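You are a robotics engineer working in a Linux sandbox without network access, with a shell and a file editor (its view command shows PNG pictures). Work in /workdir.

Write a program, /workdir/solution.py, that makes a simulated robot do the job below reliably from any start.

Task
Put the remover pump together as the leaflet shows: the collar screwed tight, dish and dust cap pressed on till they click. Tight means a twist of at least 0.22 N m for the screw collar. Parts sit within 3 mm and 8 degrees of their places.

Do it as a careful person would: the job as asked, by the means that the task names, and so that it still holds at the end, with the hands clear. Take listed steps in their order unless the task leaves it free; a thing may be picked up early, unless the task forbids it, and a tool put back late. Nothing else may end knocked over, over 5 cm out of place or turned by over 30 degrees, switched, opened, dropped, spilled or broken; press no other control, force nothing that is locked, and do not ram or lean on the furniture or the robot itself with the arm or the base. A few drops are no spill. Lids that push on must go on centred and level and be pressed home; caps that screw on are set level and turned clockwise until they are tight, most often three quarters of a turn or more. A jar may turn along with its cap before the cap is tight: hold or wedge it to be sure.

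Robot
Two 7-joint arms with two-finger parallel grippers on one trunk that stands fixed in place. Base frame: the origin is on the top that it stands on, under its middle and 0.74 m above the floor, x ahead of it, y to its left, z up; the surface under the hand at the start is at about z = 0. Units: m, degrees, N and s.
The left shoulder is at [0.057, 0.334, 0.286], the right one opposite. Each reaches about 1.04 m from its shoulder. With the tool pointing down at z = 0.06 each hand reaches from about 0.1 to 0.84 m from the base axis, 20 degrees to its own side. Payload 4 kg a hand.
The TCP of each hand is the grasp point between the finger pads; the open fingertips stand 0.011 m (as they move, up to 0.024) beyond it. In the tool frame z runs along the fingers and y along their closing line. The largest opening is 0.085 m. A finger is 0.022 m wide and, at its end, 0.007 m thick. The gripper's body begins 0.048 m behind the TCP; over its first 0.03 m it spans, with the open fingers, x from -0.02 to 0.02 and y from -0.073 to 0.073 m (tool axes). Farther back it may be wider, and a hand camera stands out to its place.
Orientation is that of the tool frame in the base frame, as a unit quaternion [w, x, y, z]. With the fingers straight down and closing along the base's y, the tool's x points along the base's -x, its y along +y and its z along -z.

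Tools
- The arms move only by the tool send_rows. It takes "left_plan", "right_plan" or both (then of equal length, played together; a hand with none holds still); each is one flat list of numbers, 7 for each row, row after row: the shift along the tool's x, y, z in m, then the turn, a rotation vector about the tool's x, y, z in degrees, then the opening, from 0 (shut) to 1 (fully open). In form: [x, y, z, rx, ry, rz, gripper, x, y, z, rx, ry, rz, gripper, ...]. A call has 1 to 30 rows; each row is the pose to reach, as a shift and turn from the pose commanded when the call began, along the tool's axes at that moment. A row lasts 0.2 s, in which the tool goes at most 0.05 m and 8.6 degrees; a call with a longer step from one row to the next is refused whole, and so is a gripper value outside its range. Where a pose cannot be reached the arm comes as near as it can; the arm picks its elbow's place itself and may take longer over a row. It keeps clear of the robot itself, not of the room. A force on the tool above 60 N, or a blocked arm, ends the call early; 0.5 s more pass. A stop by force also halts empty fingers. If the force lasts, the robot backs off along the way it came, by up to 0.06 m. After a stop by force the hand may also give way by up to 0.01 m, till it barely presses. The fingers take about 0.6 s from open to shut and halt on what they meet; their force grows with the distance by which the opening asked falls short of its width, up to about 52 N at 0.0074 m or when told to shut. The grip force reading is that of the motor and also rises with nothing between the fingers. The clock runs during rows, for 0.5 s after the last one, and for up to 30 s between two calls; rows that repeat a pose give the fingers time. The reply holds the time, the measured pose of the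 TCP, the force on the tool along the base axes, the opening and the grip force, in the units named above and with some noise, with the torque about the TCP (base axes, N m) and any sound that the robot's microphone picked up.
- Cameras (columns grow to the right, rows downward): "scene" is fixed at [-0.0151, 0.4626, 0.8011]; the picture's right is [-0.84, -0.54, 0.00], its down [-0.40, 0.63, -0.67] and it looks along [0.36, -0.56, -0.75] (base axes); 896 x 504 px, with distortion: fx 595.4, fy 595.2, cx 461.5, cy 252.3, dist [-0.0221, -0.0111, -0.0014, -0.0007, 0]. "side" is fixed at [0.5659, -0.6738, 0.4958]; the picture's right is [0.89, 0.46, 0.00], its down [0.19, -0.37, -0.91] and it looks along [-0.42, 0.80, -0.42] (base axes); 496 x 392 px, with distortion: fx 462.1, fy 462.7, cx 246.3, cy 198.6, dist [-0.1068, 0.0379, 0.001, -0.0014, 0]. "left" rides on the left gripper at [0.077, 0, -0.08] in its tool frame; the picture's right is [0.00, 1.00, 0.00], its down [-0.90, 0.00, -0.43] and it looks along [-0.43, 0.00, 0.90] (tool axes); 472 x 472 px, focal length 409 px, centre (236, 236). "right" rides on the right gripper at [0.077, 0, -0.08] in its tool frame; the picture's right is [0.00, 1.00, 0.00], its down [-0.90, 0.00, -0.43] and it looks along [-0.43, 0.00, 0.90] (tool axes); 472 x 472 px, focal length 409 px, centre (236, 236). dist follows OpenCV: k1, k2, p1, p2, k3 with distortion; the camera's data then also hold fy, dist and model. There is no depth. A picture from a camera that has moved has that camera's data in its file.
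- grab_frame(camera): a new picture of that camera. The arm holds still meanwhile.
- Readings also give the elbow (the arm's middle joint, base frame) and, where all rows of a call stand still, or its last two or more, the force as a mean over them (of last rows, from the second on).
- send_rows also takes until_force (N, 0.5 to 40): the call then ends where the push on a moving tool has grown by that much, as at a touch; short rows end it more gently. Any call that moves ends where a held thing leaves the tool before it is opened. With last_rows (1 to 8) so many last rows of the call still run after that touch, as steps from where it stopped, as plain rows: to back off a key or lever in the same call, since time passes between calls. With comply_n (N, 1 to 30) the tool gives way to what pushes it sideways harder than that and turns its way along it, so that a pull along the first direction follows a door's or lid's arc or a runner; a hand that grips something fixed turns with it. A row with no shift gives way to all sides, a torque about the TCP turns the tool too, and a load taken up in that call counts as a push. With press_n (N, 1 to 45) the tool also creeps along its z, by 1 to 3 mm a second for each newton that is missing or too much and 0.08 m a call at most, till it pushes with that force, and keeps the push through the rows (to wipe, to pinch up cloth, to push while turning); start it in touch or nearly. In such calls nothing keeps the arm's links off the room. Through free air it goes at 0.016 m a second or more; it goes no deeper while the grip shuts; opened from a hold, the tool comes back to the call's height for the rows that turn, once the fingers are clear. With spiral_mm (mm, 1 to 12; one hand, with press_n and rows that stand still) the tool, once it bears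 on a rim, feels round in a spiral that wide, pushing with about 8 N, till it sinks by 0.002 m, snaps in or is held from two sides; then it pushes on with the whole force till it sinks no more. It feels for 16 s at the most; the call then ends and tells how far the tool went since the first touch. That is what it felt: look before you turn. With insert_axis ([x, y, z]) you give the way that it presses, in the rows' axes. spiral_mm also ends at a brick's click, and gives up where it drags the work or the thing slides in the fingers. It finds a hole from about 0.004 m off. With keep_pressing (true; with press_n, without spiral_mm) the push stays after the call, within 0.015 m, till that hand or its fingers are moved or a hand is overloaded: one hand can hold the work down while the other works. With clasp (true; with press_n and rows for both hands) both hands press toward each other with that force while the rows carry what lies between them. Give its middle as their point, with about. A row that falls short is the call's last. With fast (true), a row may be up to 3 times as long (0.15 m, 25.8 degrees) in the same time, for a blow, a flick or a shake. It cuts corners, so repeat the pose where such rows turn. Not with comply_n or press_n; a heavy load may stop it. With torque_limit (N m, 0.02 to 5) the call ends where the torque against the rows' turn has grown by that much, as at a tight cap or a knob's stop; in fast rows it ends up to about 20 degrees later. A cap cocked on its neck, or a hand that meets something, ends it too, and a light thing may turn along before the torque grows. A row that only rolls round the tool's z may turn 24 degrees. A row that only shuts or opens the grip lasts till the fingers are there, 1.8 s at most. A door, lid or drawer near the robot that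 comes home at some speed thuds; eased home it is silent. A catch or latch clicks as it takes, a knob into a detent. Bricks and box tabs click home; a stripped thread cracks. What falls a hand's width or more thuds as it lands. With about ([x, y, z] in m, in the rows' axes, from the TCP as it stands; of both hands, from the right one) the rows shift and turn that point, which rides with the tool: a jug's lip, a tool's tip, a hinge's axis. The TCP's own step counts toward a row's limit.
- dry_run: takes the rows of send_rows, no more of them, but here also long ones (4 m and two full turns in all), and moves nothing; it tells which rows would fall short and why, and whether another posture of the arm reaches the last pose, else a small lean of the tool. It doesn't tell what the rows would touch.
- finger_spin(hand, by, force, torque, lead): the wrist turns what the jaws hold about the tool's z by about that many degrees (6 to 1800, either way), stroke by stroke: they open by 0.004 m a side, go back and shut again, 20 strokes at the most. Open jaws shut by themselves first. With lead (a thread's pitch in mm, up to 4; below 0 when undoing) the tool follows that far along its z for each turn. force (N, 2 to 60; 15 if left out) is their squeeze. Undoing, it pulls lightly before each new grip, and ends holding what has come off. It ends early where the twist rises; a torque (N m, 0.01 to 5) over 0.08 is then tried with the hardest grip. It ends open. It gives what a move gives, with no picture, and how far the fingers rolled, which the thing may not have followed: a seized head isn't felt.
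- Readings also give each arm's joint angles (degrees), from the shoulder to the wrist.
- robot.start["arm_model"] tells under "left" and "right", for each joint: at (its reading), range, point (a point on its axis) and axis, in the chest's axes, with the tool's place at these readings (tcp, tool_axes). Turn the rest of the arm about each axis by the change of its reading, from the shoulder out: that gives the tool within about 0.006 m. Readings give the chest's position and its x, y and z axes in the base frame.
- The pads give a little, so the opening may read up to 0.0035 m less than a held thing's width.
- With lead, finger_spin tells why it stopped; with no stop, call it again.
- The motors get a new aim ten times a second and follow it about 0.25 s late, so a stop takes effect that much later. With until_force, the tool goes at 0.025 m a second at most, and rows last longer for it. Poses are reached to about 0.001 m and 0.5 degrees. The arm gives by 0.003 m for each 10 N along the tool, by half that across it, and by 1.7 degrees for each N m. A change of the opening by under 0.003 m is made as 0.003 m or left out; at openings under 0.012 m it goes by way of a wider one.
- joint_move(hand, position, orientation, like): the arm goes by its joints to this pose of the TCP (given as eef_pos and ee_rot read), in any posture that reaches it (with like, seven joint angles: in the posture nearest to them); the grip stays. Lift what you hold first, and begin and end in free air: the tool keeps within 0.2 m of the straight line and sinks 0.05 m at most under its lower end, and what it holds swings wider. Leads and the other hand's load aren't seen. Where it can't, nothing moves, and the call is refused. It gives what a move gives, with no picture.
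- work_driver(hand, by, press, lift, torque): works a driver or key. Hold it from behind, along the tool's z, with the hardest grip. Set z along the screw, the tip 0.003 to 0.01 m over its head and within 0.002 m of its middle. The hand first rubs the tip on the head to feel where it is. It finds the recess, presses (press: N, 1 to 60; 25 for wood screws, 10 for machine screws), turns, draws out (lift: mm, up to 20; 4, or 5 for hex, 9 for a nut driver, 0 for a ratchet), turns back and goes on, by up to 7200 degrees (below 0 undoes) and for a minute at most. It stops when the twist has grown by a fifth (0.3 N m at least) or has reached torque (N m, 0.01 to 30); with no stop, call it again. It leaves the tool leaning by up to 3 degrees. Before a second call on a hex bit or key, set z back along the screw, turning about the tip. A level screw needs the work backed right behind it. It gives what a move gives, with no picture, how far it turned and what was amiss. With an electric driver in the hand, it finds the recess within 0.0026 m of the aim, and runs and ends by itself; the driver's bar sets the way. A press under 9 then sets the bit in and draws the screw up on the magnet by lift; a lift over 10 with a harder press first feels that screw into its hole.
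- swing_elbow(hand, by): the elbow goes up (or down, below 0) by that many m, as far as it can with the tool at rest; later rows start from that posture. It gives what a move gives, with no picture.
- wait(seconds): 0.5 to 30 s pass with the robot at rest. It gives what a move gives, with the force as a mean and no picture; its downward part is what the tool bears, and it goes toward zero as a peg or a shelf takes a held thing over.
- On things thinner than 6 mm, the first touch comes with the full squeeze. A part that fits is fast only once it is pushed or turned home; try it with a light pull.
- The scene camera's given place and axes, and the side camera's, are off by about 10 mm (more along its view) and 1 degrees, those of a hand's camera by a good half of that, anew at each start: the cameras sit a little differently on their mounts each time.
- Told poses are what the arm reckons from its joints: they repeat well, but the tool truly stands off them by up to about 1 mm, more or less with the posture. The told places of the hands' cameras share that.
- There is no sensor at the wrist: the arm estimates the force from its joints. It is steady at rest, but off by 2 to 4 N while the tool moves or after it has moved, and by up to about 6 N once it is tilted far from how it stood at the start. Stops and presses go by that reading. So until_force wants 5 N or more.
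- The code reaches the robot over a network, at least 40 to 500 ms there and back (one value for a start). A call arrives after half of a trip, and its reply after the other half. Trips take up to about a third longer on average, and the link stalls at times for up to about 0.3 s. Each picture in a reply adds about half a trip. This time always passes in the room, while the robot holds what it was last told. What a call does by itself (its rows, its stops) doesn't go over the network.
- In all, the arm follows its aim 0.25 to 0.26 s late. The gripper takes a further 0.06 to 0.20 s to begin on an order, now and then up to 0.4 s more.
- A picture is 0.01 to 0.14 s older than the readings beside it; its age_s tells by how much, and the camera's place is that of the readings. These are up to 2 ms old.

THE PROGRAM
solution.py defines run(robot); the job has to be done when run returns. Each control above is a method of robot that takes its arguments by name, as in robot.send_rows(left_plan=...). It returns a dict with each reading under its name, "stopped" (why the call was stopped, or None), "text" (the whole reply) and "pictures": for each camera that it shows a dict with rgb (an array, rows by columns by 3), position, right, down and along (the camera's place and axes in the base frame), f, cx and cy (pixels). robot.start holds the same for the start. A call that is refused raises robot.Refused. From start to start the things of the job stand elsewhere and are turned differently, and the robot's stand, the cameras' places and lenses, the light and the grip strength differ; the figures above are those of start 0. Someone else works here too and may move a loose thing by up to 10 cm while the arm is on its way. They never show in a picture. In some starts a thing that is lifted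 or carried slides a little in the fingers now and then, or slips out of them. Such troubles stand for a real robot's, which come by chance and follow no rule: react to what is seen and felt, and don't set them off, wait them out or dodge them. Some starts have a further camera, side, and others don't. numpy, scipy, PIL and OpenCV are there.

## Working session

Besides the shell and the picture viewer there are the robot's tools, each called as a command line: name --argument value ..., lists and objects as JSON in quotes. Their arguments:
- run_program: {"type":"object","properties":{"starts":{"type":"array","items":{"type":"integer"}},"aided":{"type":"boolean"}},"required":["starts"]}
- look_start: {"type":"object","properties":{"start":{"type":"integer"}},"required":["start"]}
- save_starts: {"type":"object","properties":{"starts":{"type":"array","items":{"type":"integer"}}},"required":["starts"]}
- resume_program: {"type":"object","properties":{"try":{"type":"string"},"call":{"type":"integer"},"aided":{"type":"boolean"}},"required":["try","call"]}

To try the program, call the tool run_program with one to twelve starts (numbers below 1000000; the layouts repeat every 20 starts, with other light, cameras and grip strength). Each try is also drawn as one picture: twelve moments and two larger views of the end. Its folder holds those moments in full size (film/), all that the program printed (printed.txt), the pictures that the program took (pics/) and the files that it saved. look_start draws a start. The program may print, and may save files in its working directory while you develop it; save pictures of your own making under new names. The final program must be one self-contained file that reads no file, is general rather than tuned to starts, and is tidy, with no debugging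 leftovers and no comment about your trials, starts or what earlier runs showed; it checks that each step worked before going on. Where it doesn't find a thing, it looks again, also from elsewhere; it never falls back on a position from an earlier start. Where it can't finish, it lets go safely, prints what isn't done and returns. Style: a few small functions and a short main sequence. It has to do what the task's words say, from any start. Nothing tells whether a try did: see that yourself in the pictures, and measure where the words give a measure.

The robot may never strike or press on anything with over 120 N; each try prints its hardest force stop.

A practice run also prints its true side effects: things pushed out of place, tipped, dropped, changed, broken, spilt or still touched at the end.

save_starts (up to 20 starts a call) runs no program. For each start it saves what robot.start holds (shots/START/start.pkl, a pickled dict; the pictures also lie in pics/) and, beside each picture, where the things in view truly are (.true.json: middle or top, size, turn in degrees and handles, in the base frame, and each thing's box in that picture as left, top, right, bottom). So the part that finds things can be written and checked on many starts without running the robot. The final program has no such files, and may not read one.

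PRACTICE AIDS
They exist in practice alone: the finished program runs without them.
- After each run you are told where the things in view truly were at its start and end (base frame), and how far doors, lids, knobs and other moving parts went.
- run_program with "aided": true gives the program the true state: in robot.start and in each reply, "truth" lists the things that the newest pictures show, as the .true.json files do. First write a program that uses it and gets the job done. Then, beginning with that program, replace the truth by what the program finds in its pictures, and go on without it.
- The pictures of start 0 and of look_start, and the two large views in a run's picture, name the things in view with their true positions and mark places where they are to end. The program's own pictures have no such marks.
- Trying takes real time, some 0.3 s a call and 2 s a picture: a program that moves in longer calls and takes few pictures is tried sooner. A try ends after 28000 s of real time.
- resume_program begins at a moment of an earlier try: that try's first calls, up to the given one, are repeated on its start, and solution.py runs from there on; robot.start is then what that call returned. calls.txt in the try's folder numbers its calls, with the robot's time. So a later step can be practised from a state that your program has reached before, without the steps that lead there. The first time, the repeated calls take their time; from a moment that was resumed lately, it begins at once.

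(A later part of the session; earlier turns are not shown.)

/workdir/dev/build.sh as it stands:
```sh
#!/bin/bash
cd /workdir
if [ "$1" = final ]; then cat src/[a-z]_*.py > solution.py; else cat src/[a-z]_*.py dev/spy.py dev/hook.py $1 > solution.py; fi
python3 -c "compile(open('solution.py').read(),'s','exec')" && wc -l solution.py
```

```bash
cd /workdir && cat src/g_steps.py src/z_main.py
```

```text
# ---------------------------------------------------------------- taking a part

def grasps(part, hand, grips):
    """The ways in which a hand could take a part where it is now."""
    axis = part.pose[:3, 2]
    pose = frame(part.pose[:3, 3]) @ turn(Z * np.degrees(np.arctan2(axis[1], axis[0]))) @ turn(Y * angle(axis, Z))
    ends = [pose, pose @ frame(Z * part.shape.height) @ turn(Y * 180)] if part.shape in (SEAL, SPRING) else [pose]
    for grip, lean, sign in itertools.product(grips, range(-36, 37, 12), (1, -1)):
        pads = frame(np.array([0, grip.offset, grip.height]) * MM) @ turn(Y * (180 + sign * grip.pitch + lean))
        held = inverse(pads @ frame(Z * (grip.depth * MM - fingertip(grip.width * MM))))
        opening = grip.width * MM + part.slack
        if (sign > 0 or grip.pitch == 90) and gaps(inverse(held), opening, part.shape.skin).min() > .6 * MM:
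            for end, roll in itertools.product(ends, range(0, 360, 15)):
                cost = (lean / 15) ** 2 + 6 * part.grips.index(grip)
                yield Option(cost, hand, end @ turn(Z * roll) @ inverse(held), opening, grip, held)


def take(scene, part, option, back):
    """Come in along the tool, correcting the grasp by two looks, and close the fingers on the part."""
    hand, hover, views = option.hand, option.tool @ frame(-Z * back), []
    hand.opening, width, grasp = option.opening, option.grip.width * MM, inverse(part.pose) @ option.tool
    scene.travel(hand, hover)
    try:
        for distance in (.045, 0):
            views, before = views + [hand.look()], part.pose
            if not scene.measure(part, views[-1:]):
                raise Mishap("it is not where it was")
            shift = np.linalg.norm(middle(part.shape, part.pose) - middle(part.shape, before))
            if part in scene.things() and (shift > 8 * MM or angle(part.pose[:3, 2], before[:3, 2]) > 12):
                raise Mishap("it lies otherwise than it seemed")
            if len(views) > 1 and shift < 5 * MM:
                part.pose = fit([(part.shape, part.pose, part.freedom(part.pose))], views)[0]
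            goal = part.pose @ grasp
            goal = frame(Z * scene.dip(goal, option.opening, width)) @ goal @ frame(-Z * distance)
            if not hand.move(goal, stride=5 * MM, until_force=9) and np.linalg.norm((hand.pose - goal)[:3, 3]) > 3 * MM:
                raise Mishap("something is in the way")
        hand.set_jaws(width - part.squeeze)
        if abs(hand.width - width) > 2.5 * MM:
            hand.set_jaws(option.opening)
            part.pose = None
            raise Mishap("the fingers missed it")
    except Mishap:
        part.failed_grasps.append(option.tool)
        hand.move(hover)
        raise
    held = inverse(hand.pose) @ part.pose @ grasp @ option.held
    held[1, 3] = option.held[1, 3]
    hand.load, hand.grip, hand.missed, part.handled = part, option.grip, False, True
    hand.held = frame(held[:3, 3]) @ swing(held[:3, 2], held[:3, 2] * (1, 0, 1)) @ frame(axes=held[:3, :3])


def drag_clear(scene, part):
    """Draw the part into the open under the shut fingertips."""
    points, obstacles = part.points(), scene.obstacles(part)
    spot, tree = points.mean(0), cKDTree(obstacles)
    way = max(circle(.045, 0, .01), key=lambda way: sum(np.log(tree.query(points + way * k)[0]).sum() for k in (.3, .6, 1)))
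    top = points[np.hypot(*(points - spot)[:, :2].T) < .012, 2].max(initial=spot[2])
    options = [Option(0, hand, downward([*spot[:2], top + fingertip(0)], yaw), 0) for hand in scene.hands for yaw in range(0, 360, 15)]
    _, hand, tool, hand.opening, _, _ = scene.best(options, np.vstack([obstacles, obstacles - way]), .1)
    scene.travel(hand, frame(Z * .02) @ tool)
    hand.feel(frame(-Z * .01) @ tool)
    hand.send([frame(way * max(share, 0)) @ hand.aim for share in np.linspace(-.3, 1, 24)], press_n=7)
    hand.go(frame(Z * .1) @ hand.aim)
    part.pose = None


def pick(scene, part):
    """Take a part off the table with the hand that suits it best."""
    options = []
    for option in (option for hand in scene.hands for option in grasps(part, hand, part.grips) if option.tool[2, 2] < -.75):
        dip = scene.dip(option.tool, option.opening, option.grip.width * MM) / (option.grip.depth * MM)
        repeats = sum(np.linalg.norm((option.tool - tool)[:3, 2:] * (.04, 1)) < 9 * MM for tool in part.failed_grasps)
        drawbacks = 20 * dip ** 2 + 2 * repeats ** 3 + (angle(option.tool[:3, 2], -Z) / 25) ** 2 + (option.hand is not scene.hand) / 2
        if dip < .6:
            options.append(option._replace(cost=option.cost + drawbacks))
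    obstacles = scene.obstacles(part)
    option = scene.best(options, obstacles, .13) if options else None
    if option is None or gaps(option.tool, option.opening, obstacles).min() < -3 * MM * part.drags:
        part.drags += 1
        drag_clear(scene, part)
        raise Mishap("it lay too hemmed in, and was drawn clear")
    take(scene, part, option, .13)


def put_down(scene):
    """Lay the held part on a free spot of the board."""
    hand, obstacles = scene.hand, scene.obstacles()
    spots = carry(scene.board.pose, block((-50, -200, 30), (50, 200, 30), 25))
    options = [Option(.3 / room, hand, downward(spot, yaw), hand.width + .02)
               for spot, room in zip(spots, cKDTree(obstacles).query(spots)[0] + MM) for yaw in range(0, 360, 45)]
    tool = scene.best(options, obstacles, .13).tool
    scene.travel(hand, frame(Z * .11) @ tool)
    hand.feel(tool)
    hand.load.pose = None
    hand.load = None
    hand.set_jaws(hand.width + .015)
    hand.go(frame(Z * .11) @ tool)


def hand_over(scene, part):
    """Hold the part out with its top towards the other hand, which takes it from there."""
    giver, taker = scene.hands[::scene.hand.side]
    pitch, options = angle(giver.held[:3, 2], -Z), []
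    for x, z, bearing, share in itertools.product((.3, .37), (.2, .28), range(60, 121, 15), (.45, .55)):
        towards = turn(Z * taker.side * bearing) @ turn(Y * pitch * share)
        for roll in (0, 180):
            tool = frame([x, 0, z]) @ towards @ turn(Z * roll) @ frame(axes=giver.held[:3, :3].T)
            if tool[1, 2] * taker.side > 0 and tool[2, 2] < .3:
                far = frame([x, 0, z]) @ towards @ turn(Y * 180) @ frame(-Z * .06)
                strain = min(taker.strain(far @ turn(Z * yaw)) for yaw in (0, 180))
                options.append(Option(strain + 8 * z, giver, tool, giver.width))
    scene.travel(giver, scene.best(options, scene.obstacles(), 0).tool)
    part.pose = giver.pose @ giver.held
    obstacles = np.vstack([scene.obstacles(), carry(giver.pose, gripper_points(giver.width, 5))])
    try:
        take(scene, part, scene.best(list(grasps(part, taker, part.grips[:1])), obstacles, .09), .09)
    except Mishap:
        scene.park(taker)
        put_down(scene)
        raise
    giver.load = None
    giver.set_jaws(giver.width + .02)
    giver.go(giver.aim @ frame(-Z * .07))
    scene.use(taker)


def fetch(scene, part):
    """Get the part into a hand that holds it from its top."""
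    if scene.hand.load is not part:
        if part.pose is None:
            raise Mishap("it is not to be seen")
        pick(scene, part)
    if scene.hand.grip.pitch:
        hand_over(scene, part)


# ---------------------------------------------------------------- putting it on the bottle

def sight(scene, part, guesses, freedom, views):
    """Measure the bottle and a part on or over it in the same pictures. Gives the part's pose, or None if it is not there."""
    bottle, stack = scene.bottle, scene.stack(but=part)
    found = [fit([(stack, bottle.pose, play(3, .3, 0)), (part.shape, guess, freedom)], views, CLOSE_UP) for guess in guesses]
    proofs = [evidence((part.shape, pose), (stack, base), views) - .1 * (k > 0) for k, (base, pose) in enumerate(found)]
    bottle.pose, pose = found[np.argmax(proofs)]
    glints = matches(part.shape, pose, views, [(stack, bottle.pose)], glinting).mean() > .1
    there = glints if part.colour is glinting else max(proofs) > 0
    if agreement(stack, bottle.pose, views, [(part.shape, pose)]) < (bottle.sure / 2 if there and part.height else bottle.sure):
        bottle.pose = None
        raise Mishap("the bottle is not where it was")
    return pose if there else None


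def over_bottle(scene, height):
    """The tool pose that holds the load upright at a height on the bottle's axis."""
    hand = scene.hand
    return upright(hand.aim @ hand.held, carry(scene.bottle.pose, Z * height)) @ inverse(hand.held)


def line_up(scene, part):
    """Carry the held part to just above the bottle and centre it there by sight."""
    hand, entry, centre = scene.hand, scene.bottle.shape.height + 8 * MM, scene.bottle.pose[:3, 3]
    options = [Option(0, hand, frame(centre) @ turn(Z * yaw) @ frame(-centre) @ over_bottle(scene, entry), hand.width)
               for yaw in range(0, 360, 15)]
    scene.travel(hand, scene.best(options, scene.obstacles(scene.bottle), 0).tool)
    slides = [frame(Z * (.018 + down)) @ turn(Y * tilt) @ frame(-Z * .018) for down in (0, .005) for tilt in (0, -10, 10)]
    for look in range(4):
        guesses = [hand.pose @ slide @ hand.held for slide in slides[:1 if look else None]]
        pose = sight(scene, part, guesses, play(1.5, 1.5, 3), [hand.look()])
        if pose is None:
            put_down(scene)
            raise Mishap("it has shifted in the fingers")
        hand.held = inverse(hand.pose) @ pose
        goal = over_bottle(scene, entry)
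        miss = np.linalg.norm((goal - hand.pose)[:2, 3]) / MM + angle(pose[:3, 2], Z) / 2
        hand.go(goal)
        if miss < 1.5:
            break


def lower(scene, part):
    """Lower the held part till it lands. Where it meets an edge instead, feel for the way in close by."""
    hand, above, goal = scene.hand, scene.hand.aim, over_bottle(scene, part.lands - 6 * MM)
    for k, aside in enumerate([np.zeros(3), *circle(.9 * MM, 0, 1)[[0, 3, 6, 1, 4, 7, 2, 5]]]):
        if k:
            hand.go(frame([*(goal[:2, 3] + aside[:2]), hand.pose[2, 3] + 4 * MM], goal[:3, :3]))
        touched = hand.feel(frame(aside) @ goal)
        if not touched and part.shape is not SPRING:
            scene.parts[scene.parts.index(part) - 1].checked = False
            break
        if (hand.pose @ hand.held - scene.bottle.pose)[2, 3] < part.lands + 2.5 * MM:
            return
    hand.go(above)
    if hand.missed:
        put_down(scene)
    hand.missed = True
    raise Mishap("it did not land on its seat")


def set_on(scene, part):
    """Put the held part on, press it if it clicks on, and let go."""
    hand = scene.hand
    hand.snapped = False
    with contextlib.suppress(Slip):
        lower(scene, part)
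    if hand.load and part.push and not hand.snapped:
        hand.press(part.push)
        hand.ease()
        if not hand.snapped:
            hand.send([frame(Z * 2.5 * MM) @ hand.aim] * 2)
    hand.load, part.height = None, part.lands
    hand.set_jaws(hand.width + part.slack)
    part.fast = hand.snapped and part.push > 0


def tips_over_bottle(scene, height, opening, yaw=None):
    """The pose of the upright tool with its fingertips at a height on the bottle's axis."""
    yaw = scene.hand.posture(scene.hand.aim)[1] if yaw is None else yaw
    return downward(carry(scene.bottle.pose, Z * (height + fingertip(opening))), yaw)


def locate_on_bottle(scene, part, heights, views):
    """Note how high the part sits. One that is askew or gone counts as loose again."""
    scene.bottle.pose = fit([(scene.stack(), scene.bottle.pose, play(6, 0, 0))], views, (30, 12, 5, 3))[0]
    part.pose = sight(scene, part, [scene.bottle.pose @ frame(Z * height) for height in heights], play(1, 2, 3), views)
    part.height = None
    if part.pose is not None:
        place = carry(inverse(scene.bottle.pose), part.pose[:3, 3])
        if np.hypot(*place[:2]) < 2.5 * MM and angle(part.pose[:3, 2], Z) < 6 and place[2] < part.lands + 2.5 * MM:
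            part.height = place[2]
    scene.bottle.shape = scene.stack()
    if part.height is None:
        raise Mishap("it does not sit on the bottle")


def go_over_bottle(scene):
    options = [Option(0, hand, tips_over_bottle(scene, .15, FULL_WIDTH, yaw), FULL_WIDTH)
               for hand in scene.hands for yaw in range(0, 360, 30)]
    option = scene.best(options, scene.obstacles(), 0)
    scene.travel(option.hand, option.tool)


def inspect(scene, part):
    """Look at the part on the bottle from the side and from above."""
    hand, views = scene.hand, []
    above = tips_over_bottle(scene, max(scene.stack().height, part.lands + part.shape.height) + .02, hand.opening)
    hand.go(frame(Z * (above - hand.aim)[2, 3]) @ hand.aim)
    hand.opening = max(hand.opening, .05)
    for goal in (above, above @ frame(-X * .06)):
        hand.go(goal)
        views.append(hand.look())
    locate_on_bottle(scene, part, sorted({part.height, part.seat}), views)
    part.checked = True


def push_home(scene, part):
    """Press on the part's rim with both fingertips, harder till it clicks."""
    hand, top = scene.hand, part.height + part.shape.height
    hand.opening, hand.snapped = 2 * part.shape.radius - 9 * MM, False
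    hand.go(tips_over_bottle(scene, top + .02, hand.opening))
    hand.feel(tips_over_bottle(scene, top - 5 * MM, hand.opening))
    for force in (25, 45):
        if not hand.snapped:
            hand.press(force)
    if part.pushes and not hand.snapped:
        hand.send([frame(-Z * 3 * MM) @ hand.aim] * 3)
    hand.ease()
    hand.move(frame(Z * .01) @ hand.aim)
    part.pushes += 1
    part.fast |= hand.snapped or not part.push or part.pushes > 2


def screw_tight(scene, part):
    """Turn the collar down stroke by stroke, then tighten it while a hard push keeps the bottle from turning."""
    hand, pitch = scene.hand, 3 * MM
    hand.opening = .062
    for _ in range(10):
        _, yaw, wound = hand.posture(hand.aim)
        hand.go(tips_over_bottle(scene, part.height + .0218, .041))
        hand.roll(wound - 125, 20)
        locate_on_bottle(scene, part, [part.height], [hand.look()])
        hand.go(tips_over_bottle(scene, part.height + .0218, .041))
        hand.set_jaws(.03)
        left = (part.height - part.seat) / pitch * 360
        if left > 140:
            hand.press(20)
            hand.roll(min(left - 70, 250), 15, press_n=20)
            part.height -= min(left - 70, 250) / 360 * pitch
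        else:
            part.fast = tighten(hand)
        hand.ease()
        hand.set_jaws(.062)
        if part.fast:
            return


def tighten(hand):
    """Turn on in short steps till the twist has been high twice running."""
    hand.press(44)
    idle, high = hand.reading("moment")[2], 0
    for _ in range(8):
        hand.roll(30, 5, press_n=44, torque_limit=.45)
        tripped = "torque" in str(hand.readings["stopped"])
        high = high + 1 if tripped or hand.reading("moment")[2] - idle > .32 else 0
        if high == 2:
            return True
        if tripped:
            hand.press(44)
    return False


# ---------------------------------------------------------------- the job

def pump_parts():
    """The parts in the leaflet's order."""
    return [
        Part("seal", SEAL, dark, (0, 18), [Grip(0, 3, 10, 2.5, 13.2)], lands=80, seat=78, squeeze=3, slack=8, finish=push_home),
        Part("barrel", BARREL, plain, (72, 80, 92), [Grip(0, 84, 20), Grip(90, 60, 20, 8), Grip(90, 26, 5, 4)], lands=7, seat=7),
        Part("spring", SPRING, glinting, (0, 90), [Grip(0, 23, 13.3), Grip(90, 4, 13.3)], lands=83.5, seat=56, sure=.12),
        Part("plunger", PLUNGER, blue, (0, 97), [Grip(0, 25, 8), Grip(90, 4.6, 14.2, 4.5)], lands=84, seat=84),
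        Part("collar", COLLAR, pink, (0, 18, 90, 180), [Grip(0, 13, 47), Grip(90, 5, 47, 8), Grip(180, 7, 47)],
             lands=75.5, seat=66.5, squeeze=8, finish=screw_tight),
        Part("dish", DISH, plain, (0, 22, 180), [Grip(0, 10, 39), Grip(180, 4, 39)],
             lands=109.5, seat=107.5, squeeze=8, push=24, finish=push_home),
        Part("cap", CAP, plain, (0, 16, 90, 180), [Grip(0, 27, 48), Grip(90, 6, 48, 8), Grip(180, 10, 48)],
             lands=89, seat=87, squeeze=8, push=24, finish=push_home),
    ]


def recover(scene):
    """Find out afresh how things stand. A hand with a load only looks for the bottle."""
    scene.use(None)
    scene.use(next((hand for hand in scene.hands if hand.load), None))
    bottle = scene.bottle
    if scene.hand is None:
        scene.survey()
    elif bottle.pose is None:
        scene.search(bottle, scene.overhead(scene.hand, [(.3, .15), (.33, .03), (.3, -.09)]))
        if bottle.pose is None:
            put_down(scene)
    if bottle.pose is None:
        raise Mishap("the bottle is not to be seen")


def advance(scene, part):
    """Take the next step with a part, and look at what came of it."""
    if scene.hand.load not in (None, part):
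        put_down(scene)
    scene.limber_up()
    if part.height is None:
        fetch(scene, part)
        scene.limber_up()
        line_up(scene, part)
        set_on(scene, part)
    elif part.checked:
        part.checked = False
        part.finish(scene, part)
    else:
        go_over_bottle(scene)
    inspect(scene, part)


def assemble(scene, troubles):
    """Work on the first part that is not home, till all are or one has taken too many tries."""
    unsure = True
    while (part := next((part for part in scene.parts if not part.is_home()), None)) and part.tries < 15:
        part.tries += 1
        try:
            if unsure:
                recover(scene)
            unsure = False
            advance(scene, part)
        except troubles as trouble:
            print(f"Trouble with the {part.name}: {trouble}")
            unsure = True


def run(robot):
    scene, troubles = Scene(robot, pump_parts()), (Mishap, robot.Refused)
    for hand in scene.hands:
        hand.unfold()
    assemble(scene, troubles)
    with contextlib.suppress(*troubles):
        if scene.hand.load:
            put_down(scene)
    with contextlib.suppress(*troubles):
        scene.use(None)
    left = [part.name for part in scene.parts if not part.is_home()]
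    print("Not done: " + ", ".join(left) if left else "The pump is assembled.")
```

```bash
cd /workdir && dev/build.sh final && cat dev/spy.py dev/hook.py | head -150
```

```text
1208 solution.py


# ---- development only
import pickle, sys, time, builtins
np.set_printoptions(precision=2,suppress=True,linewidth=200)
class Spy:
    def __init__(s,robot):
        s.r=robot; s.start=robot.start; s.Refused=robot.Refused; s.log=[]; s.last=robot.start; s.f=open('trace.txt','w'); s.n=0
        s.truth=robot.start.get('truth'); s.tag=''
    def T(s,n):
        for t in s.truth:
            if n in t['name'] and 'leaflet' not in t['name']: return t
    def note(s,*a):
        builtins.print('##',*a,file=s.f); s.f.flush()
    def __getattr__(s,name):
        def f(**kw):
            o=getattr(s.r,name)(**kw); s.n+=1
            if 'truth' in o: s.truth=o['truth']
            if name=='grab_frame':
                o['state']={k:v for k,v in s.last.items() if k!='pictures'}; o['name']=f'{s.n}{s.tag}'; s.log.append(o)
                s.f.write(f'{s.n} picture {kw["camera"]} {s.tag}\n')
            elif 'time' in o:
                s.last=o; h=kw.get('hand') or ('left' if 'left_plan' in kw else 'right')
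                std=('time','left_','right_','chest','left joints','right joints')
                extra=[l for l in o['text'].split('\n') if not l.startswith(std)]
                opt={k:v for k,v in kw.items() if not k.endswith('_plan') and k not in('hand','position','orientation','like')}
                s.f.write(f"{s.n} {h[0]} t={o['time']} p={np.round(np.array(o[h+'_eef_pos'])*1e3,1).tolist()} F={o[h+'_force']} M={o[h+'_moment']} w={o[h+'_grip_width']*1e3:.1f}/{o[h+'_grip_force']} {opt or ''} {extra or ''} q={[int(x) for x in o[h+'_joint angles']]}\n".replace(', ',' '))
            else: s.f.write(f"{s.n} {name} {o['text']}\n")
            s.f.flush(); return o
        return f
    def save(s):
        for o in s.log:
            for p in o['pictures'].values(): p['jpg']=cv2.imencode('.jpg',p.pop('rgb'),[1,96,cv2.IMWRITE_JPEG_SAMPLING_FACTOR,cv2.IMWRITE_JPEG_SAMPLING_FACTOR_444])[1]
        pickle.dump(s.log,open('log.pkl','wb'))


# ---- development only
import os, traceback
_run, _fit, _agreement, _sight, _best = run, fit, agreement, sight, Scene.best
DEV = {}
def _names(sh):
    for n, s in dict(board=BOARD, leaflet=LEAFLET, seal=SEAL, barrel=BARREL, spring=SPRING, plunger=PLUNGER, collar=COLLAR, dish=DISH, cap=CAP).items():
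        if s is sh: return n
    return 'bottle'
def _err(sh, p):
    n = _names(sh); r = DEV['r']
    t = r.truth and n not in ('board', 'leaflet') and r.T(n)
    if not t: return ''
    c = middle(BOTTLE if n == 'bottle' else sh, p)
    return f" err={np.round((c - t['centre']) * 1e3, 1).tolist()} true_tilt={t['tilt']}"
def _draw(views, things, tag):
    ims = []
    for v in views[-2:]:
        im = cv2.resize(v.rgb[..., ::-1], None, fx=1.5, fy=1.5, interpolation=cv2.INTER_CUBIC)
        for k, (sh, pose) in enumerate(things):
            for p in v.outline(sh, pose, things[:k] + things[k + 1:])[1]:
                cv2.circle(im, tuple(int(x) for x in ((p + .5) * 1.5 - .5) * 16), 12, (0, 0, 255) if k == 0 else (0, 255, 255), -1, cv2.LINE_AA, 4)
        cv2.putText(im, f'{v.n} {tag}', (3, 18), 0, .6, (255, 0, 255), 2); ims.append(im)
    cv2.imwrite(f'o{views[-1].n:03d}_{tag}.jpg', np.hstack(ims))
def fit(things, views, *a, **k):
    out = _fit(things, views, *a, **k); who = sys._getframe(1).f_code.co_name
    if 'measure' in (sys._getframe(2).f_code.co_name, sys._getframe(3).f_code.co_name): who = 'measure'
    if who in ('measure', 'take'):
        _report(who, things, out, views)
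    elif who == 'sight' or who == '<listcomp>' and sys._getframe(2).f_code.co_name == 'sight': DEV['pending'].append((things, out))
    return out
def sight(scene, part, guesses, freedom, views):
    DEV['pending'] = []; pose = None
    try:
        pose = _sight(scene, part, guesses, freedom, views); return pose
    finally:
        ev = [evidence((part.shape, o[1]), (t[0][0], o[0]), views) for t, o in DEV['pending']]
        k = int(np.argmax([e - .1 * (i > 0) for i, e in enumerate(ev)])); t, o = DEV['pending'][k]
        _report('sight', t, o, views, 'k=%d ev=%s' % (k, np.round(ev, 2)))
def _report(who, things, out, views, extra=''):
    if True:
        placed = [(t[0], p) for t, p in zip(things, out)]
        for i, (sh, p) in enumerate(placed):
            DEV['r'].note(who, _names(sh), np.round(p[:3, 3] * 1e3, 1).tolist(), 'tilt %.1f' % angle(p[:3, 2], Z), 'moved', np.round((p - things[i][1])[:3, 3] * 1e3, 1).tolist(), 'agr %.2f' % _agreement(sh, p, views, placed[:i] + placed[i + 1:]), _err(sh, p), extra if i else '')
        if len(views) <= 2:
            _draw(views, placed, _names(placed[-1][0]))
            DEV['fits'].append(dict(who=who, views=[v.n for v in views], mount=views[-1].mount.copy(), things=[(_names(t[0]), getattr(t[0], 'sections', None), t[1], t[2], p) for t, p in zip(things, out)]))
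_look = Hand.look
def look(self):
    v = _look(self); v.rgb = DEV['r'].log[-1]['pictures'][self.name]['rgb']; v.n = DEV['r'].n; return v
Hand.look = look
_search = Scene.search
def search(self, thing, views):
    t = time.process_time(); _search(self, thing, views)
    DEV['r'].note('search', thing.name, '%.1fs' % (time.process_time() - t), *(('NOT FOUND',) if thing.pose is None else (np.round(thing.pose[:3, 3] * 1e3, 1).tolist(), 'tilt %.0f' % angle(thing.pose[:3, 2], Z), 'agr %.2f' % _agreement(thing.shape, thing.pose, views), _err(thing.shape, thing.pose))))
Scene.search = search
def best(self, options, obstacles, back):
    t = time.process_time(); o = _best(self, options, obstacles, back); h = o.hand
    DEV['r'].note('best', sys._getframe(1).f_code.co_name, len(options), h.name, 'cost %.1f strain %.1f' % (o.cost, h.strain(o.tool)), 'span %.2f' % np.linalg.norm(h.wrist(o.tool)), np.round(np.hstack(h.posture(o.tool))).tolist(), 'gaps', np.round(np.minimum(gaps(o.tool, o.opening, obstacles), .099) * 1e3).astype(int).tolist(), o.grip and o.grip.pitch, '%.1fs' % (time.process_time() - t))
    return o
Scene.best = best
_cal = Scene.calibrate
def calibrate(self, hand, views):
    try: _cal(self, hand, views)
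    finally: DEV['r'].note('calibrate', hand.name, '%.2f %.2f' % (_agreement(BOARD, self.board.pose, views), _agreement(BOTTLE, self.bottle.pose, views)), np.round(hand.mount[:3, 3] * 1e3, 1), np.round(turn_of(hand.mount), 2), _err(BOTTLE, self.bottle.pose))
Scene.calibrate = calibrate
_print = print
def print(*a):
    DEV['r'].note('PRINT', *a); _print(f"[{DEV['r'].n}]", *a)
_init = Scene.__init__
def init(self, *a):
    _init(self, *a); DEV['scene'] = self
Scene.__init__ = init
def run(robot):
    DEV['r'] = r = Spy(robot); DEV['fits'] = []
    try: _run(r)
    except Exception: _print(traceback.format_exc()[-900:])
    finally:
        r.save(); pickle.dump(dict(fits=DEV['fits'], mounts={h.name: h.mount for h in DEV['scene'].hands}), open('fits.pkl', 'wb'))
```

run_program --starts '[200,201,202,203,204,205,206,207,208,209]' --aided false

```text
start 200: the program ran to its end; ended at 456 s after 269 calls; force stops 0; side effects: none; picture: runs/032_start200/film.png
truly, at the start (base frame, m): neck seal middle [0.236, 0.081, 0.02], turned -83.0 degrees; pump barrel middle [0.25, 0.212, 0.019], turned 69.0 degrees; coil spring middle [0.274, -0.049, 0.024], turned 60.0 degrees; pump plunger middle [0.226, 0.16, 0.026], turned -83.0 degrees; screw collar middle [0.381, 0.103, 0.021], turned 92.0 degrees; pump dish middle [0.256, 0.0, 0.018], turned 13.0 degrees; dust cap middle [0.309, -0.107, 0.03], turned 167.0 degrees; remover pump leaflet middle [0.538, 0.005, 0.133], turned -82.0 degrees; pump bottle middle [0.326, 0.001, 0.051], turned -83.0 degrees; small work board middle [0.286, -0.004, 0.037], turned -83.0 degrees; ribbon reel middle [0.618, -0.285, 0.015], turned 7.0 degrees; wrapping paper pack middle [0.522, 0.458, 0.016], turned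 -80.0 degrees
truly, at the end (base frame, m): neck seal middle [0.329, 0.008, 0.09], turned -96.0 degrees; pump barrel middle [0.329, 0.008, 0.06], turned -175.0 degrees; coil spring middle [0.329, 0.007, 0.08], turned -3.0 degrees; pump plunger middle [0.329, 0.008, 0.11], turned -126.0 degrees; screw collar middle [0.328, 0.008, 0.092], turned 76.0 degrees; pump dish middle [0.329, 0.008, 0.125], turned 5.0 degrees; dust cap middle [0.328, 0.008, 0.117], turned 167.0 degrees; purple shorts middle [0.204, 0.539, 0.038], its own corners (two of the hem, then the upper outer ends) [[0.199, 0.493, 0.005], [0.328, 0.518, 0.005], [0.313, 0.621, 0.01], [0.163, 0.628, 0.006]], the middle of its top edge [0.277, 0.569, 0.005], 18% lying open; washing tub middle [0.224, 0.548, 0.043], turned 7.0 degrees; hand towel middle [0.38, -0.893, 0.15], its own corners [[0.281, -1.124, 0.142], [0.289, -1.122, 0.148], [0.294, -1.124, 0.154], [0.284, -1.107, 0.16]], 26% lying open; wrapping paper pack middle [0.522, 0.458, 0.016], turned -80.0 degrees
The pump is assembled.

start 201: the program ran to its end; ended at 551 s after 288 calls; force stops 0; side effects: none; picture: runs/032_start201/film.png
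truly, at the start (base frame, m): neck seal middle [0.243, 0.163, 0.02], turned -84.0 degrees; pump barrel middle [0.405, 0.122, 0.015], turned 47.0 degrees; coil spring middle [0.297, 0.127, 0.024], turned -141.0 degrees; pump plunger middle [0.27, 0.345, 0.016], turned 125.0 degrees; screw collar middle [0.412, -0.034, 0.02], turned -146.0 degrees; pump dish middle [0.259, -0.016, 0.018], turned -84.0 degrees; dust cap middle [0.328, -0.04, 0.03], turned -23.0 degrees; remover pump leaflet middle [0.56, 0.106, 0.133], turned -84.0 degrees; pump bottle middle [0.332, 0.082, 0.051], turned -84.0 degrees; wrapping paper pack middle [0.536, 0.535, 0.016], turned -81.0 degrees; small work board middle [0.292, 0.078, 0.037], turned -84.0 degrees
truly, at the end (base frame, m): neck seal middle [0.335, 0.091, 0.09], turned -95.0 degrees; pump barrel middle [0.335, 0.092, 0.06], turned -173.0 degrees; coil spring middle [0.335, 0.091, 0.08], turned -158.0 degrees; pump plunger middle [0.335, 0.092, 0.11], turned 116.0 degrees; screw collar middle [0.335, 0.091, 0.092], turned -165.0 degrees; pump dish middle [0.335, 0.092, 0.125], turned -87.0 degrees; dust cap middle [0.335, 0.091, 0.117], turned -18.0 degrees; hand towel middle [0.37, -0.814, 0.15], its own corners [[0.267, -1.042, 0.142], [0.275, -1.04, 0.148], [0.28, -1.043, 0.154], [0.271, -1.025, 0.16]], 26% lying open; purple shorts middle [0.219, 0.622, 0.038], its own corners (two of the hem, then the upper outer ends) [[0.214, 0.575, 0.005], [0.343, 0.598, 0.005], [0.33, 0.702, 0.01], [0.18, 0.712, 0.006]], the middle of its top edge [0.292, 0.65, 0.005], 18% lying open; washing tub middle [0.239, 0.63, 0.043], turned 6.0 degrees; wrapping paper pack middle [0.536, 0.535, 0.016], turned -81.0 degrees
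The pump is assembled.

start 202: the program ran to its end; ended at 496 s after 284 calls; force stops 0; side effects: none; picture: runs/032_start202/film.png
truly, at the start (base frame, m): neck seal middle [0.277, 0.102, 0.02], turned -90.0 degrees; pump barrel middle [0.439, 0.015, 0.011], turned -146.0 degrees; coil spring middle [0.304, 0.158, 0.024], turned -167.0 degrees; pump plunger middle [0.299, 0.236, 0.026], turned -6.0 degrees; screw collar middle [0.433, 0.137, 0.015], turned -6.0 degrees; pump dish middle [0.276, -0.078, 0.018], turned -90.0 degrees; dust cap middle [0.333, -0.159, 0.03], turned 48.0 degrees; remover pump leaflet middle [0.579, 0.005, 0.133], turned -91.0 degrees; pump bottle middle [0.358, 0.012, 0.051], turned -90.0 degrees; wrapping paper pack middle [0.605, 0.444, 0.016], turned -87.0 degrees; small work board middle [0.318, 0.012, 0.037], turned -90.0 degrees; purple shorts middle [0.298, 0.56, 0.038], its own corners (two of the hem, then the upper outer ends) [[0.288, 0.515, 0.005], [0.419, 0.525, 0.005], [0.416, 0.629, 0.01], [0.268, 0.654, 0.006]], the middle of its top edge [0.374, 0.581, 0.005], 18% lying open
truly, at the end (base frame, m): neck seal middle [0.361, 0.022, 0.09], turned -98.0 degrees; pump barrel middle [0.362, 0.021, 0.06], turned -168.0 degrees; coil spring middle [0.362, 0.021, 0.08], turned -168.0 degrees; pump plunger middle [0.362, 0.021, 0.11], turned -5.0 degrees; screw collar middle [0.361, 0.022, 0.092], turned -20.0 degrees; pump dish middle [0.362, 0.021, 0.125], turned -97.0 degrees; dust cap middle [0.361, 0.022, 0.117], turned 46.0 degrees; purple shorts middle [0.298, 0.56, 0.038], its own corners (two of the hem, then the upper outer ends) [[0.288, 0.515, 0.005], [0.419, 0.525, 0.005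], [0.416, 0.629, 0.01], [0.268, 0.654, 0.006]], the middle of its top edge [0.374, 0.581, 0.005], 18% lying open; washing tub middle [0.319, 0.567, 0.043], turned 0.0 degrees; hand towel middle [0.308, -0.883, 0.15], its own corners [[0.184, -1.1, 0.142], [0.192, -1.099, 0.148], [0.197, -1.102, 0.154], [0.189, -1.084, 0.16]], 26% lying open
Trouble with the barrel: something is in the way
The pump is assembled.

start 203: the program ran to its end; ended at 474 s after 254 calls; force stops 0; side effects: none; picture: runs/032_start203/film.png
truly, at the start (base frame, m): neck seal middle [0.257, 0.152, 0.02], turned -84.0 degrees; pump barrel middle [0.402, -0.085, 0.021], turned 14.0 degrees; coil spring middle [0.277, 0.112, 0.024], turned 43.0 degrees; pump plunger middle [0.378, 0.326, 0.016], turned 50.0 degrees; screw collar middle [0.433, -0.017, 0.015], turned 54.0 degrees; pump dish middle [0.286, 0.007, 0.018], turned -111.0 degrees; dust cap middle [0.31, -0.064, 0.03], turned -70.0 degrees; pump bottle middle [0.346, 0.071, 0.051], turned -84.0 degrees; remover pump leaflet middle [0.569, 0.071, 0.133], turned -83.0 degrees; small work board middle [0.306, 0.067, 0.037], turned -84.0 degrees
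truly, at the end (base frame, m): neck seal middle [0.354, 0.069, 0.09], turned -96.0 degrees; pump barrel middle [0.354, 0.069, 0.06], turned -148.0 degrees; coil spring middle [0.355, 0.069, 0.08], turned 41.0 degrees; pump plunger middle [0.354, 0.07, 0.11], turned 50.0 degrees; screw collar middle [0.354, 0.069, 0.092], turned 38.0 degrees; pump dish middle [0.354, 0.07, 0.125], turned -110.0 degrees; dust cap middle [0.354, 0.069, 0.117], turned -70.0 degrees; hand towel middle [0.387, -0.824, 0.15], its own corners [[0.285, -1.053, 0.142], [0.294, -1.051, 0.148], [0.299, -1.054, 0.154], [0.289, -1.036, 0.16]], 26% lying open; purple shorts middle [0.231, 0.61, 0.038], its own corners (two of the hem, then the upper outer ends) [[0.226, 0.564, 0.005], [0.355, 0.587, 0.005], [0.341, 0.691, 0.01], [0.191, 0.7, 0.006]], the middle of its top edge [0.304, 0.639, 0.005], 18% lying open; washing tub middle [0.251, 0.619, 0.043], turned 6.0 degrees; wrapping paper pack middle [0.548, 0.525, 0.016], turned -81.0 degrees
The pump is assembled.

start 204: the program ran to its end; ended at 439 s after 275 calls; force stops 0; side effects: none; picture: runs/032_start204/film.png
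truly, at the start (base frame, m): neck seal middle [0.284, 0.041, 0.02], turned -92.0 degrees; pump barrel middle [0.377, -0.207, 0.021], turned -24.0 degrees; coil spring middle [0.431, -0.006, 0.014], turned -41.0 degrees; pump plunger middle [0.287, -0.168, 0.026], turned -94.0 degrees; screw collar middle [0.366, 0.085, 0.025], turned 101.0 degrees; pump dish middle [0.29, -0.041, 0.018], turned 64.0 degrees; dust cap middle [0.446, -0.097, 0.02], turned 161.0 degrees; pump bottle middle [0.361, -0.052, 0.051], turned -92.0 degrees; remover pump leaflet middle [0.591, -0.058, 0.133], turned -92.0 degrees; wrapping paper pack middle [0.624, 0.371, 0.016], turned -89.0 degrees; small work board middle [0.321, -0.05, 0.037], turned -92.0 degrees; purple shorts middle [0.322, 0.498, 0.038], its own corners (two of the hem, then the upper outer ends) [[0.31, 0.453, 0.005], [0.441, 0.459, 0.005], [0.442, 0.563, 0.01], [0.295, 0.593, 0.006]], the middle of its top edge [0.398, 0.517, 0.005], 18% lying open; ribbon reel middle [0.607, -0.379, 0.015], turned -2.0 degrees; washing tub middle [0.343, 0.504, 0.043], turned -2.0 degrees
truly, at the end (base frame, m): neck seal middle [0.372, -0.055, 0.09], turned -96.0 degrees; pump barrel middle [0.372, -0.055, 0.06], turned -139.0 degrees; coil spring middle [0.372, -0.056, 0.08], turned -75.0 degrees; pump plunger middle [0.372, -0.056, 0.11], turned -102.0 degrees; screw collar middle [0.372, -0.055, 0.092], turned 86.0 degrees; pump dish middle [0.372, -0.056, 0.125], turned 63.0 degrees; dust cap middle [0.372, -0.055, 0.117], turned 161.0 degrees; purple shorts middle [0.322, 0.498, 0.038], its own corners (two of the hem, then the upper outer ends) [[0.31, 0.453, 0.005], [0.441, 0.459, 0.005], [0.442, 0.563, 0.01],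 [0.295, 0.593, 0.006]], the middle of its top edge [0.398, 0.517, 0.005], 18% lying open; washing tub middle [0.343, 0.504, 0.043], turned -2.0 degrees; hand towel middle [0.28, -0.944, 0.15], its own corners [[0.147, -1.157, 0.142], [0.155, -1.156, 0.148], [0.16, -1.159, 0.154], [0.153, -1.141, 0.16]], 26% lying open; ribbon reel middle [0.563, -0.508, 0.015], turned -2.0 degrees
The pump is assembled.

start 205: the program ran to its end; ended at 453 s after 259 calls; force stops 0; side effects: none; picture: runs/032_start205/film.png
truly, at the start (base frame, m): neck seal middle [0.202, 0.08, 0.02], turned -93.0 degrees; pump barrel middle [0.249, 0.175, 0.024], turned -105.0 degrees; coil spring middle [0.354, 0.07, 0.014], turned 99.0 degrees; pump plunger middle [0.325, 0.248, 0.016], turned 72.0 degrees; screw collar middle [0.217, -0.107, 0.025], turned 51.0 degrees; pump dish middle [0.186, -0.202, 0.018], turned -70.0 degrees; dust cap middle [0.259, -0.209, 0.03], turned 148.0 degrees; remover pump leaflet middle [0.494, 0.001, 0.133], turned -95.0 degrees; pump bottle middle [0.277, -0.015, 0.051], turned -93.0 degrees; ribbon reel middle [0.513, -0.349, 0.015], turned -3.0 degrees; ribbon reel middle [0.466, -0.476, 0.015], turned -3.0 degrees; small work board middle [0.237, -0.012, 0.037], turned -93.0 degrees
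truly, at the end (base frame, m): neck seal middle [0.283, -0.019, 0.09], turned -99.0 degrees; pump barrel middle [0.283, -0.019, 0.06], turned 146.0 degrees; coil spring middle [0.283, -0.02, 0.08], turned 100.0 degrees; pump plunger middle [0.283, -0.019, 0.11], turned 69.0 degrees; screw collar middle [0.283, -0.019, 0.092], turned 38.0 degrees; dust cap middle [0.283, -0.019, 0.117], turned 148.0 degrees; purple shorts middle [0.253, 0.536, 0.038], its own corners (two of the hem, then the upper outer ends) [[0.24, 0.492, 0.005], [0.371, 0.493, 0.005], [0.374, 0.598, 0.01], [0.228, 0.631, 0.006]], the middle of its top edge [0.329, 0.552, 0.005], 18% lying open; washing tub middle [0.274, 0.541, 0.043], turned -3.0 degrees; hand towel middle [0.171, -0.905, 0.15], its own corners [[0.033, -1.114, 0.142], [0.041, -1.113, 0.148], [0.046, -1.116, 0.154], [0.04, -1.098, 0.16]], 26% lying open; ribbon reel middle [0.466, -0.476, 0.015], turned -3.0 degrees
The pump is assembled.

start 206: the program ran to its end; ended at 525 s after 303 calls; force stops 0; side effects: none; picture: runs/032_start206/film.png
truly, at the start (base frame, m): neck seal middle [0.214, 0.128, 0.02], turned -97.0 degrees; pump barrel middle [0.379, 0.064, 0.011], turned -111.0 degrees; coil spring middle [0.347, 0.029, 0.006], turned -97.0 degrees; pump plunger middle [0.24, 0.246, 0.026], turned 104.0 degrees; screw collar middle [0.375, 0.139, 0.015], turned -138.0 degrees; pump dish middle [0.19, -0.05, 0.018], turned -97.0 degrees; dust cap middle [0.215, -0.173, 0.03], turned -118.0 degrees; remover pump leaflet middle [0.51, 0.002, 0.133], turned -97.0 degrees; wrapping paper pack middle [0.582, 0.426, 0.016], turned -94.0 degrees; pump bottle middle [0.282, 0.029, 0.051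], turned -97.0 degrees; ribbon reel middle [0.497, -0.319, 0.015], turned -7.0 degrees; small work board middle [0.243, 0.034, 0.037], turned -97.0 degrees; purple shorts middle [0.293, 0.581, 0.038], its own corners (two of the hem, then the upper outer ends) [[0.277, 0.537, 0.005], [0.408, 0.53, 0.005], [0.419, 0.634, 0.01], [0.275, 0.677, 0.006]], the middle of its top edge [0.371, 0.592, 0.005], 18% lying open; washing tub middle [0.315, 0.585, 0.043], turned -7.0 degrees; ribbon reel middle [0.441, -0.443, 0.015], turned -7.0 degrees
truly, at the end (base frame, m): neck seal middle [0.285, 0.032, 0.09], turned -111.0 degrees; pump barrel middle [0.285, 0.031, 0.06], turned 155.0 degrees; coil spring middle [0.286, 0.032, 0.08], turned -113.0 degrees; pump plunger middle [0.285, 0.032, 0.11], turned 94.0 degrees; screw collar middle [0.285, 0.032, 0.092], turned -155.0 degrees; pump dish middle [0.285, 0.032, 0.125], turned -94.0 degrees; dust cap middle [0.285, 0.032, 0.117], turned -115.0 degrees; purple shorts middle [0.293, 0.581, 0.038], its own corners (two of the hem, then the upper outer ends) [[0.277, 0.537, 0.005], [0.408, 0.53, 0.005], [0.419, 0.634, 0.01], [0.275, 0.677, 0.006]], the middle of its top edge [0.371, 0.592, 0.005], 18% lying open; washing tub middle [0.315, 0.585, 0.043], turned -7.0 degrees; hand towel middle [0.12, -0.852, 0.15], its own corners [[-0.032, -1.052, 0.142], [-0.023, -1.052, 0.148], [-0.019, -1.055, 0.154], [-0.024, -1.036, 0.16]], 26% lying open; ribbon reel middle [0.441, -0.443, 0.015], turned -7.0 degrees
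The pump is assembled.

start 207: the program ran to its end; ended at 522 s after 265 calls; force stops 0; side effects: none; picture: runs/032_start207/film.png
truly, at the start (base frame, m): neck seal middle [0.232, 0.141, 0.02], turned -89.0 degrees; pump barrel middle [0.394, 0.228, 0.015], turned 60.0 degrees; coil spring middle [0.356, 0.136, 0.024], turned -123.0 degrees; pump plunger middle [0.235, 0.079, 0.026], turned 78.0 degrees; screw collar middle [0.353, -0.029, 0.025], turned 39.0 degrees; pump dish middle [0.24, 0.025, 0.018], turned 29.0 degrees; dust cap middle [0.271, -0.163, 0.03], turned -104.0 degrees; remover pump leaflet middle [0.543, 0.055, 0.133], turned -89.0 degrees; ribbon reel middle [0.572, -0.265, 0.015], turned 1.0 degrees; pump bottle middle [0.313, 0.052, 0.051], turned -89.0 degrees; small work board middle [0.273, 0.051, 0.037], turned -89.0 degrees; ribbon reel middle [0.534, -0.396, 0.015], turned 1.0 degrees
truly, at the end (base frame, m): neck seal middle [0.317, 0.059, 0.09], turned -99.0 degrees; pump barrel middle [0.317, 0.058, 0.06], turned -128.0 degrees; coil spring middle [0.317, 0.059, 0.08], turned -114.0 degrees; pump plunger middle [0.317, 0.059, 0.11], turned 71.0 degrees; screw collar middle [0.317, 0.058, 0.092], turned 22.0 degrees; pump dish middle [0.317, 0.059, 0.125], turned 31.0 degrees; dust cap middle [0.317, 0.058, 0.117], turned -104.0 degrees; hand towel middle [0.269, -0.843, 0.15], its own corners [[0.145, -1.062, 0.142], [0.154, -1.06, 0.148], [0.159, -1.063, 0.154], [0.151, -1.045, 0.16]], 26% lying open; purple shorts middle [0.251, 0.6, 0.038], its own corners (two of the hem, then the upper outer ends) [[0.241, 0.554, 0.005], [0.371, 0.565, 0.005], [0.368, 0.669, 0.01], [0.22, 0.693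, 0.006]], the middle of its top edge [0.326, 0.621, 0.005], 18% lying open; washing tub middle [0.272, 0.606, 0.043], turned 1.0 degrees; wrapping paper pack middle [0.558, 0.485, 0.016], turned -86.0 degrees
The pump is assembled.

start 208: the program ran to its end; ended at 641 s after 297 calls; force stops 0; side effects: none; picture: runs/032_start208/film.png
truly, at the start (base frame, m): neck seal middle [0.197, 0.15, 0.02], turned -96.0 degrees; pump barrel middle [0.278, 0.266, 0.02], turned -69.0 degrees; coil spring middle [0.281, 0.197, 0.024], turned 40.0 degrees; pump plunger middle [0.226, 0.315, 0.006], turned -174.0 degrees; screw collar middle [0.249, -0.015, 0.025], turned 171.0 degrees; pump dish middle [0.212, -0.195, 0.008], turned 2.0 degrees; dust cap middle [0.201, -0.082, 0.03], turned -118.0 degrees; remover pump leaflet middle [0.457, 0.016, 0.133], turned -99.0 degrees; wrapping paper pack middle [0.563, 0.452, 0.016], turned -93.0 degrees; pump bottle middle [0.267, 0.052, 0.051], turned -96.0 degrees; small work board middle [0.227, 0.056, 0.037], turned -96.0 degrees; ribbon reel middle [0.485, -0.294, 0.015], turned -6.0 degrees; washing tub middle [0.293, 0.608, 0.043], turned -6.0 degrees; purple shorts middle [0.272, 0.603, 0.038], its own corners (two of the hem, then the upper outer ends) [[0.256, 0.56, 0.005], [0.387, 0.554, 0.005], [0.397, 0.658, 0.01], [0.252, 0.7, 0.006]], the middle of its top edge [0.349, 0.615, 0.005], 18% lying open
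truly, at the end (base frame, m): neck seal middle [0.277, 0.051, 0.09], turned -100.0 degrees; pump barrel middle [0.276, 0.051, 0.06], turned -20.0 degrees; coil spring middle [0.277, 0.051, 0.08], turned 46.0 degrees; pump plunger middle [0.277, 0.05, 0.11], turned 112.0 degrees; screw collar middle [0.276, 0.05, 0.092], turned 161.0 degrees; pump dish middle [0.277, 0.05, 0.125], turned 3.0 degrees; dust cap middle [0.276, 0.05, 0.117], turned -117.0 degrees; purple shorts middle [0.272, 0.603, 0.038], its own corners (two of the hem, then the upper outer ends) [[0.256, 0.56, 0.005], [0.387, 0.554, 0.005], [0.397, 0.658, 0.01], [0.252, 0.7, 0.006]], the middle of its top edge [0.349, 0.615, 0.005], 18% lying open; washing tub middle [0.293, 0.608, 0.043], turned -6.0 degrees; hand towel middle [0.114, -0.831, 0.15], its own corners [[-0.035, -1.033, 0.142], [-0.026, -1.032, 0.148], [-0.022, -1.036, 0.154], [-0.027, -1.017, 0.16]], 26% lying open; ribbon reel middle [0.431, -0.419, 0.015], turned -6.0 degrees; wrapping paper pack middle [0.563, 0.452, 0.016], turned -93.0 degrees
The pump is assembled.

start 209: the program ran to its end; ended at 557 s after 283 calls; force stops 1, the hardest at 61 N; side effects: none; picture: runs/032_start209/film.png
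truly, at the start (base frame, m): neck seal middle [0.233, 0.039, 0.02], turned -89.0 degrees; pump barrel middle [0.343, 0.126, 0.021], turned 3.0 degrees; coil spring middle [0.401, -0.022, 0.014], turned -75.0 degrees; pump plunger middle [0.262, 0.211, 0.016], turned 55.0 degrees; screw collar middle [0.395, -0.164, 0.015], turned -141.0 degrees; pump dish middle [0.272, -0.296, 0.012], turned -110.0 degrees; dust cap middle [0.252, -0.18, 0.03], turned 146.0 degrees; pump bottle middle [0.314, -0.05, 0.051], turned -89.0 degrees; ribbon reel middle [0.573, -0.367, 0.015], turned 1.0 degrees; remover pump leaflet middle [0.544, -0.048, 0.133], turned -89.0 degrees; small work board middle [0.274, -0.05, 0.037], turned -89.0 degrees; ribbon reel middle [0.534, -0.498, 0.015], turned 1.0 degrees
truly, at the end (base frame, m): neck seal middle [0.321, -0.045, 0.09], turned -98.0 degrees; pump barrel middle [0.322, -0.046, 0.06], turned 172.0 degrees; coil spring middle [0.322, -0.047, 0.08], turned -97.0 degrees; screw collar middle [0.321, -0.046, 0.092], turned -164.0 degrees; pump dish middle [0.322, -0.046, 0.125], turned -111.0 degrees; dust cap middle [0.321, -0.046, 0.117], turned 145.0 degrees; purple shorts middle [0.253, 0.498, 0.038], its own corners (two of the hem, then the upper outer ends) [[0.243, 0.453, 0.005], [0.374, 0.463, 0.005], [0.371, 0.567, 0.01], [0.222, 0.591, 0.006]], the middle of its top edge [0.329, 0.519, 0.005], 18% lying open; washing tub middle [0.274, 0.505, 0.043], turned 1.0 degrees; hand towel middle [0.268, -0.945, 0.15], its own corners [[0.144, -1.163, 0.142], [0.153, -1.162, 0.148], [0.157, -1.165, 0.154], [0.15, -1.146, 0.16]], 26% lying open; ribbon reel middle [0.534, -0.498, 0.015], turned 1.0 degrees
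The pump is assembled.
```

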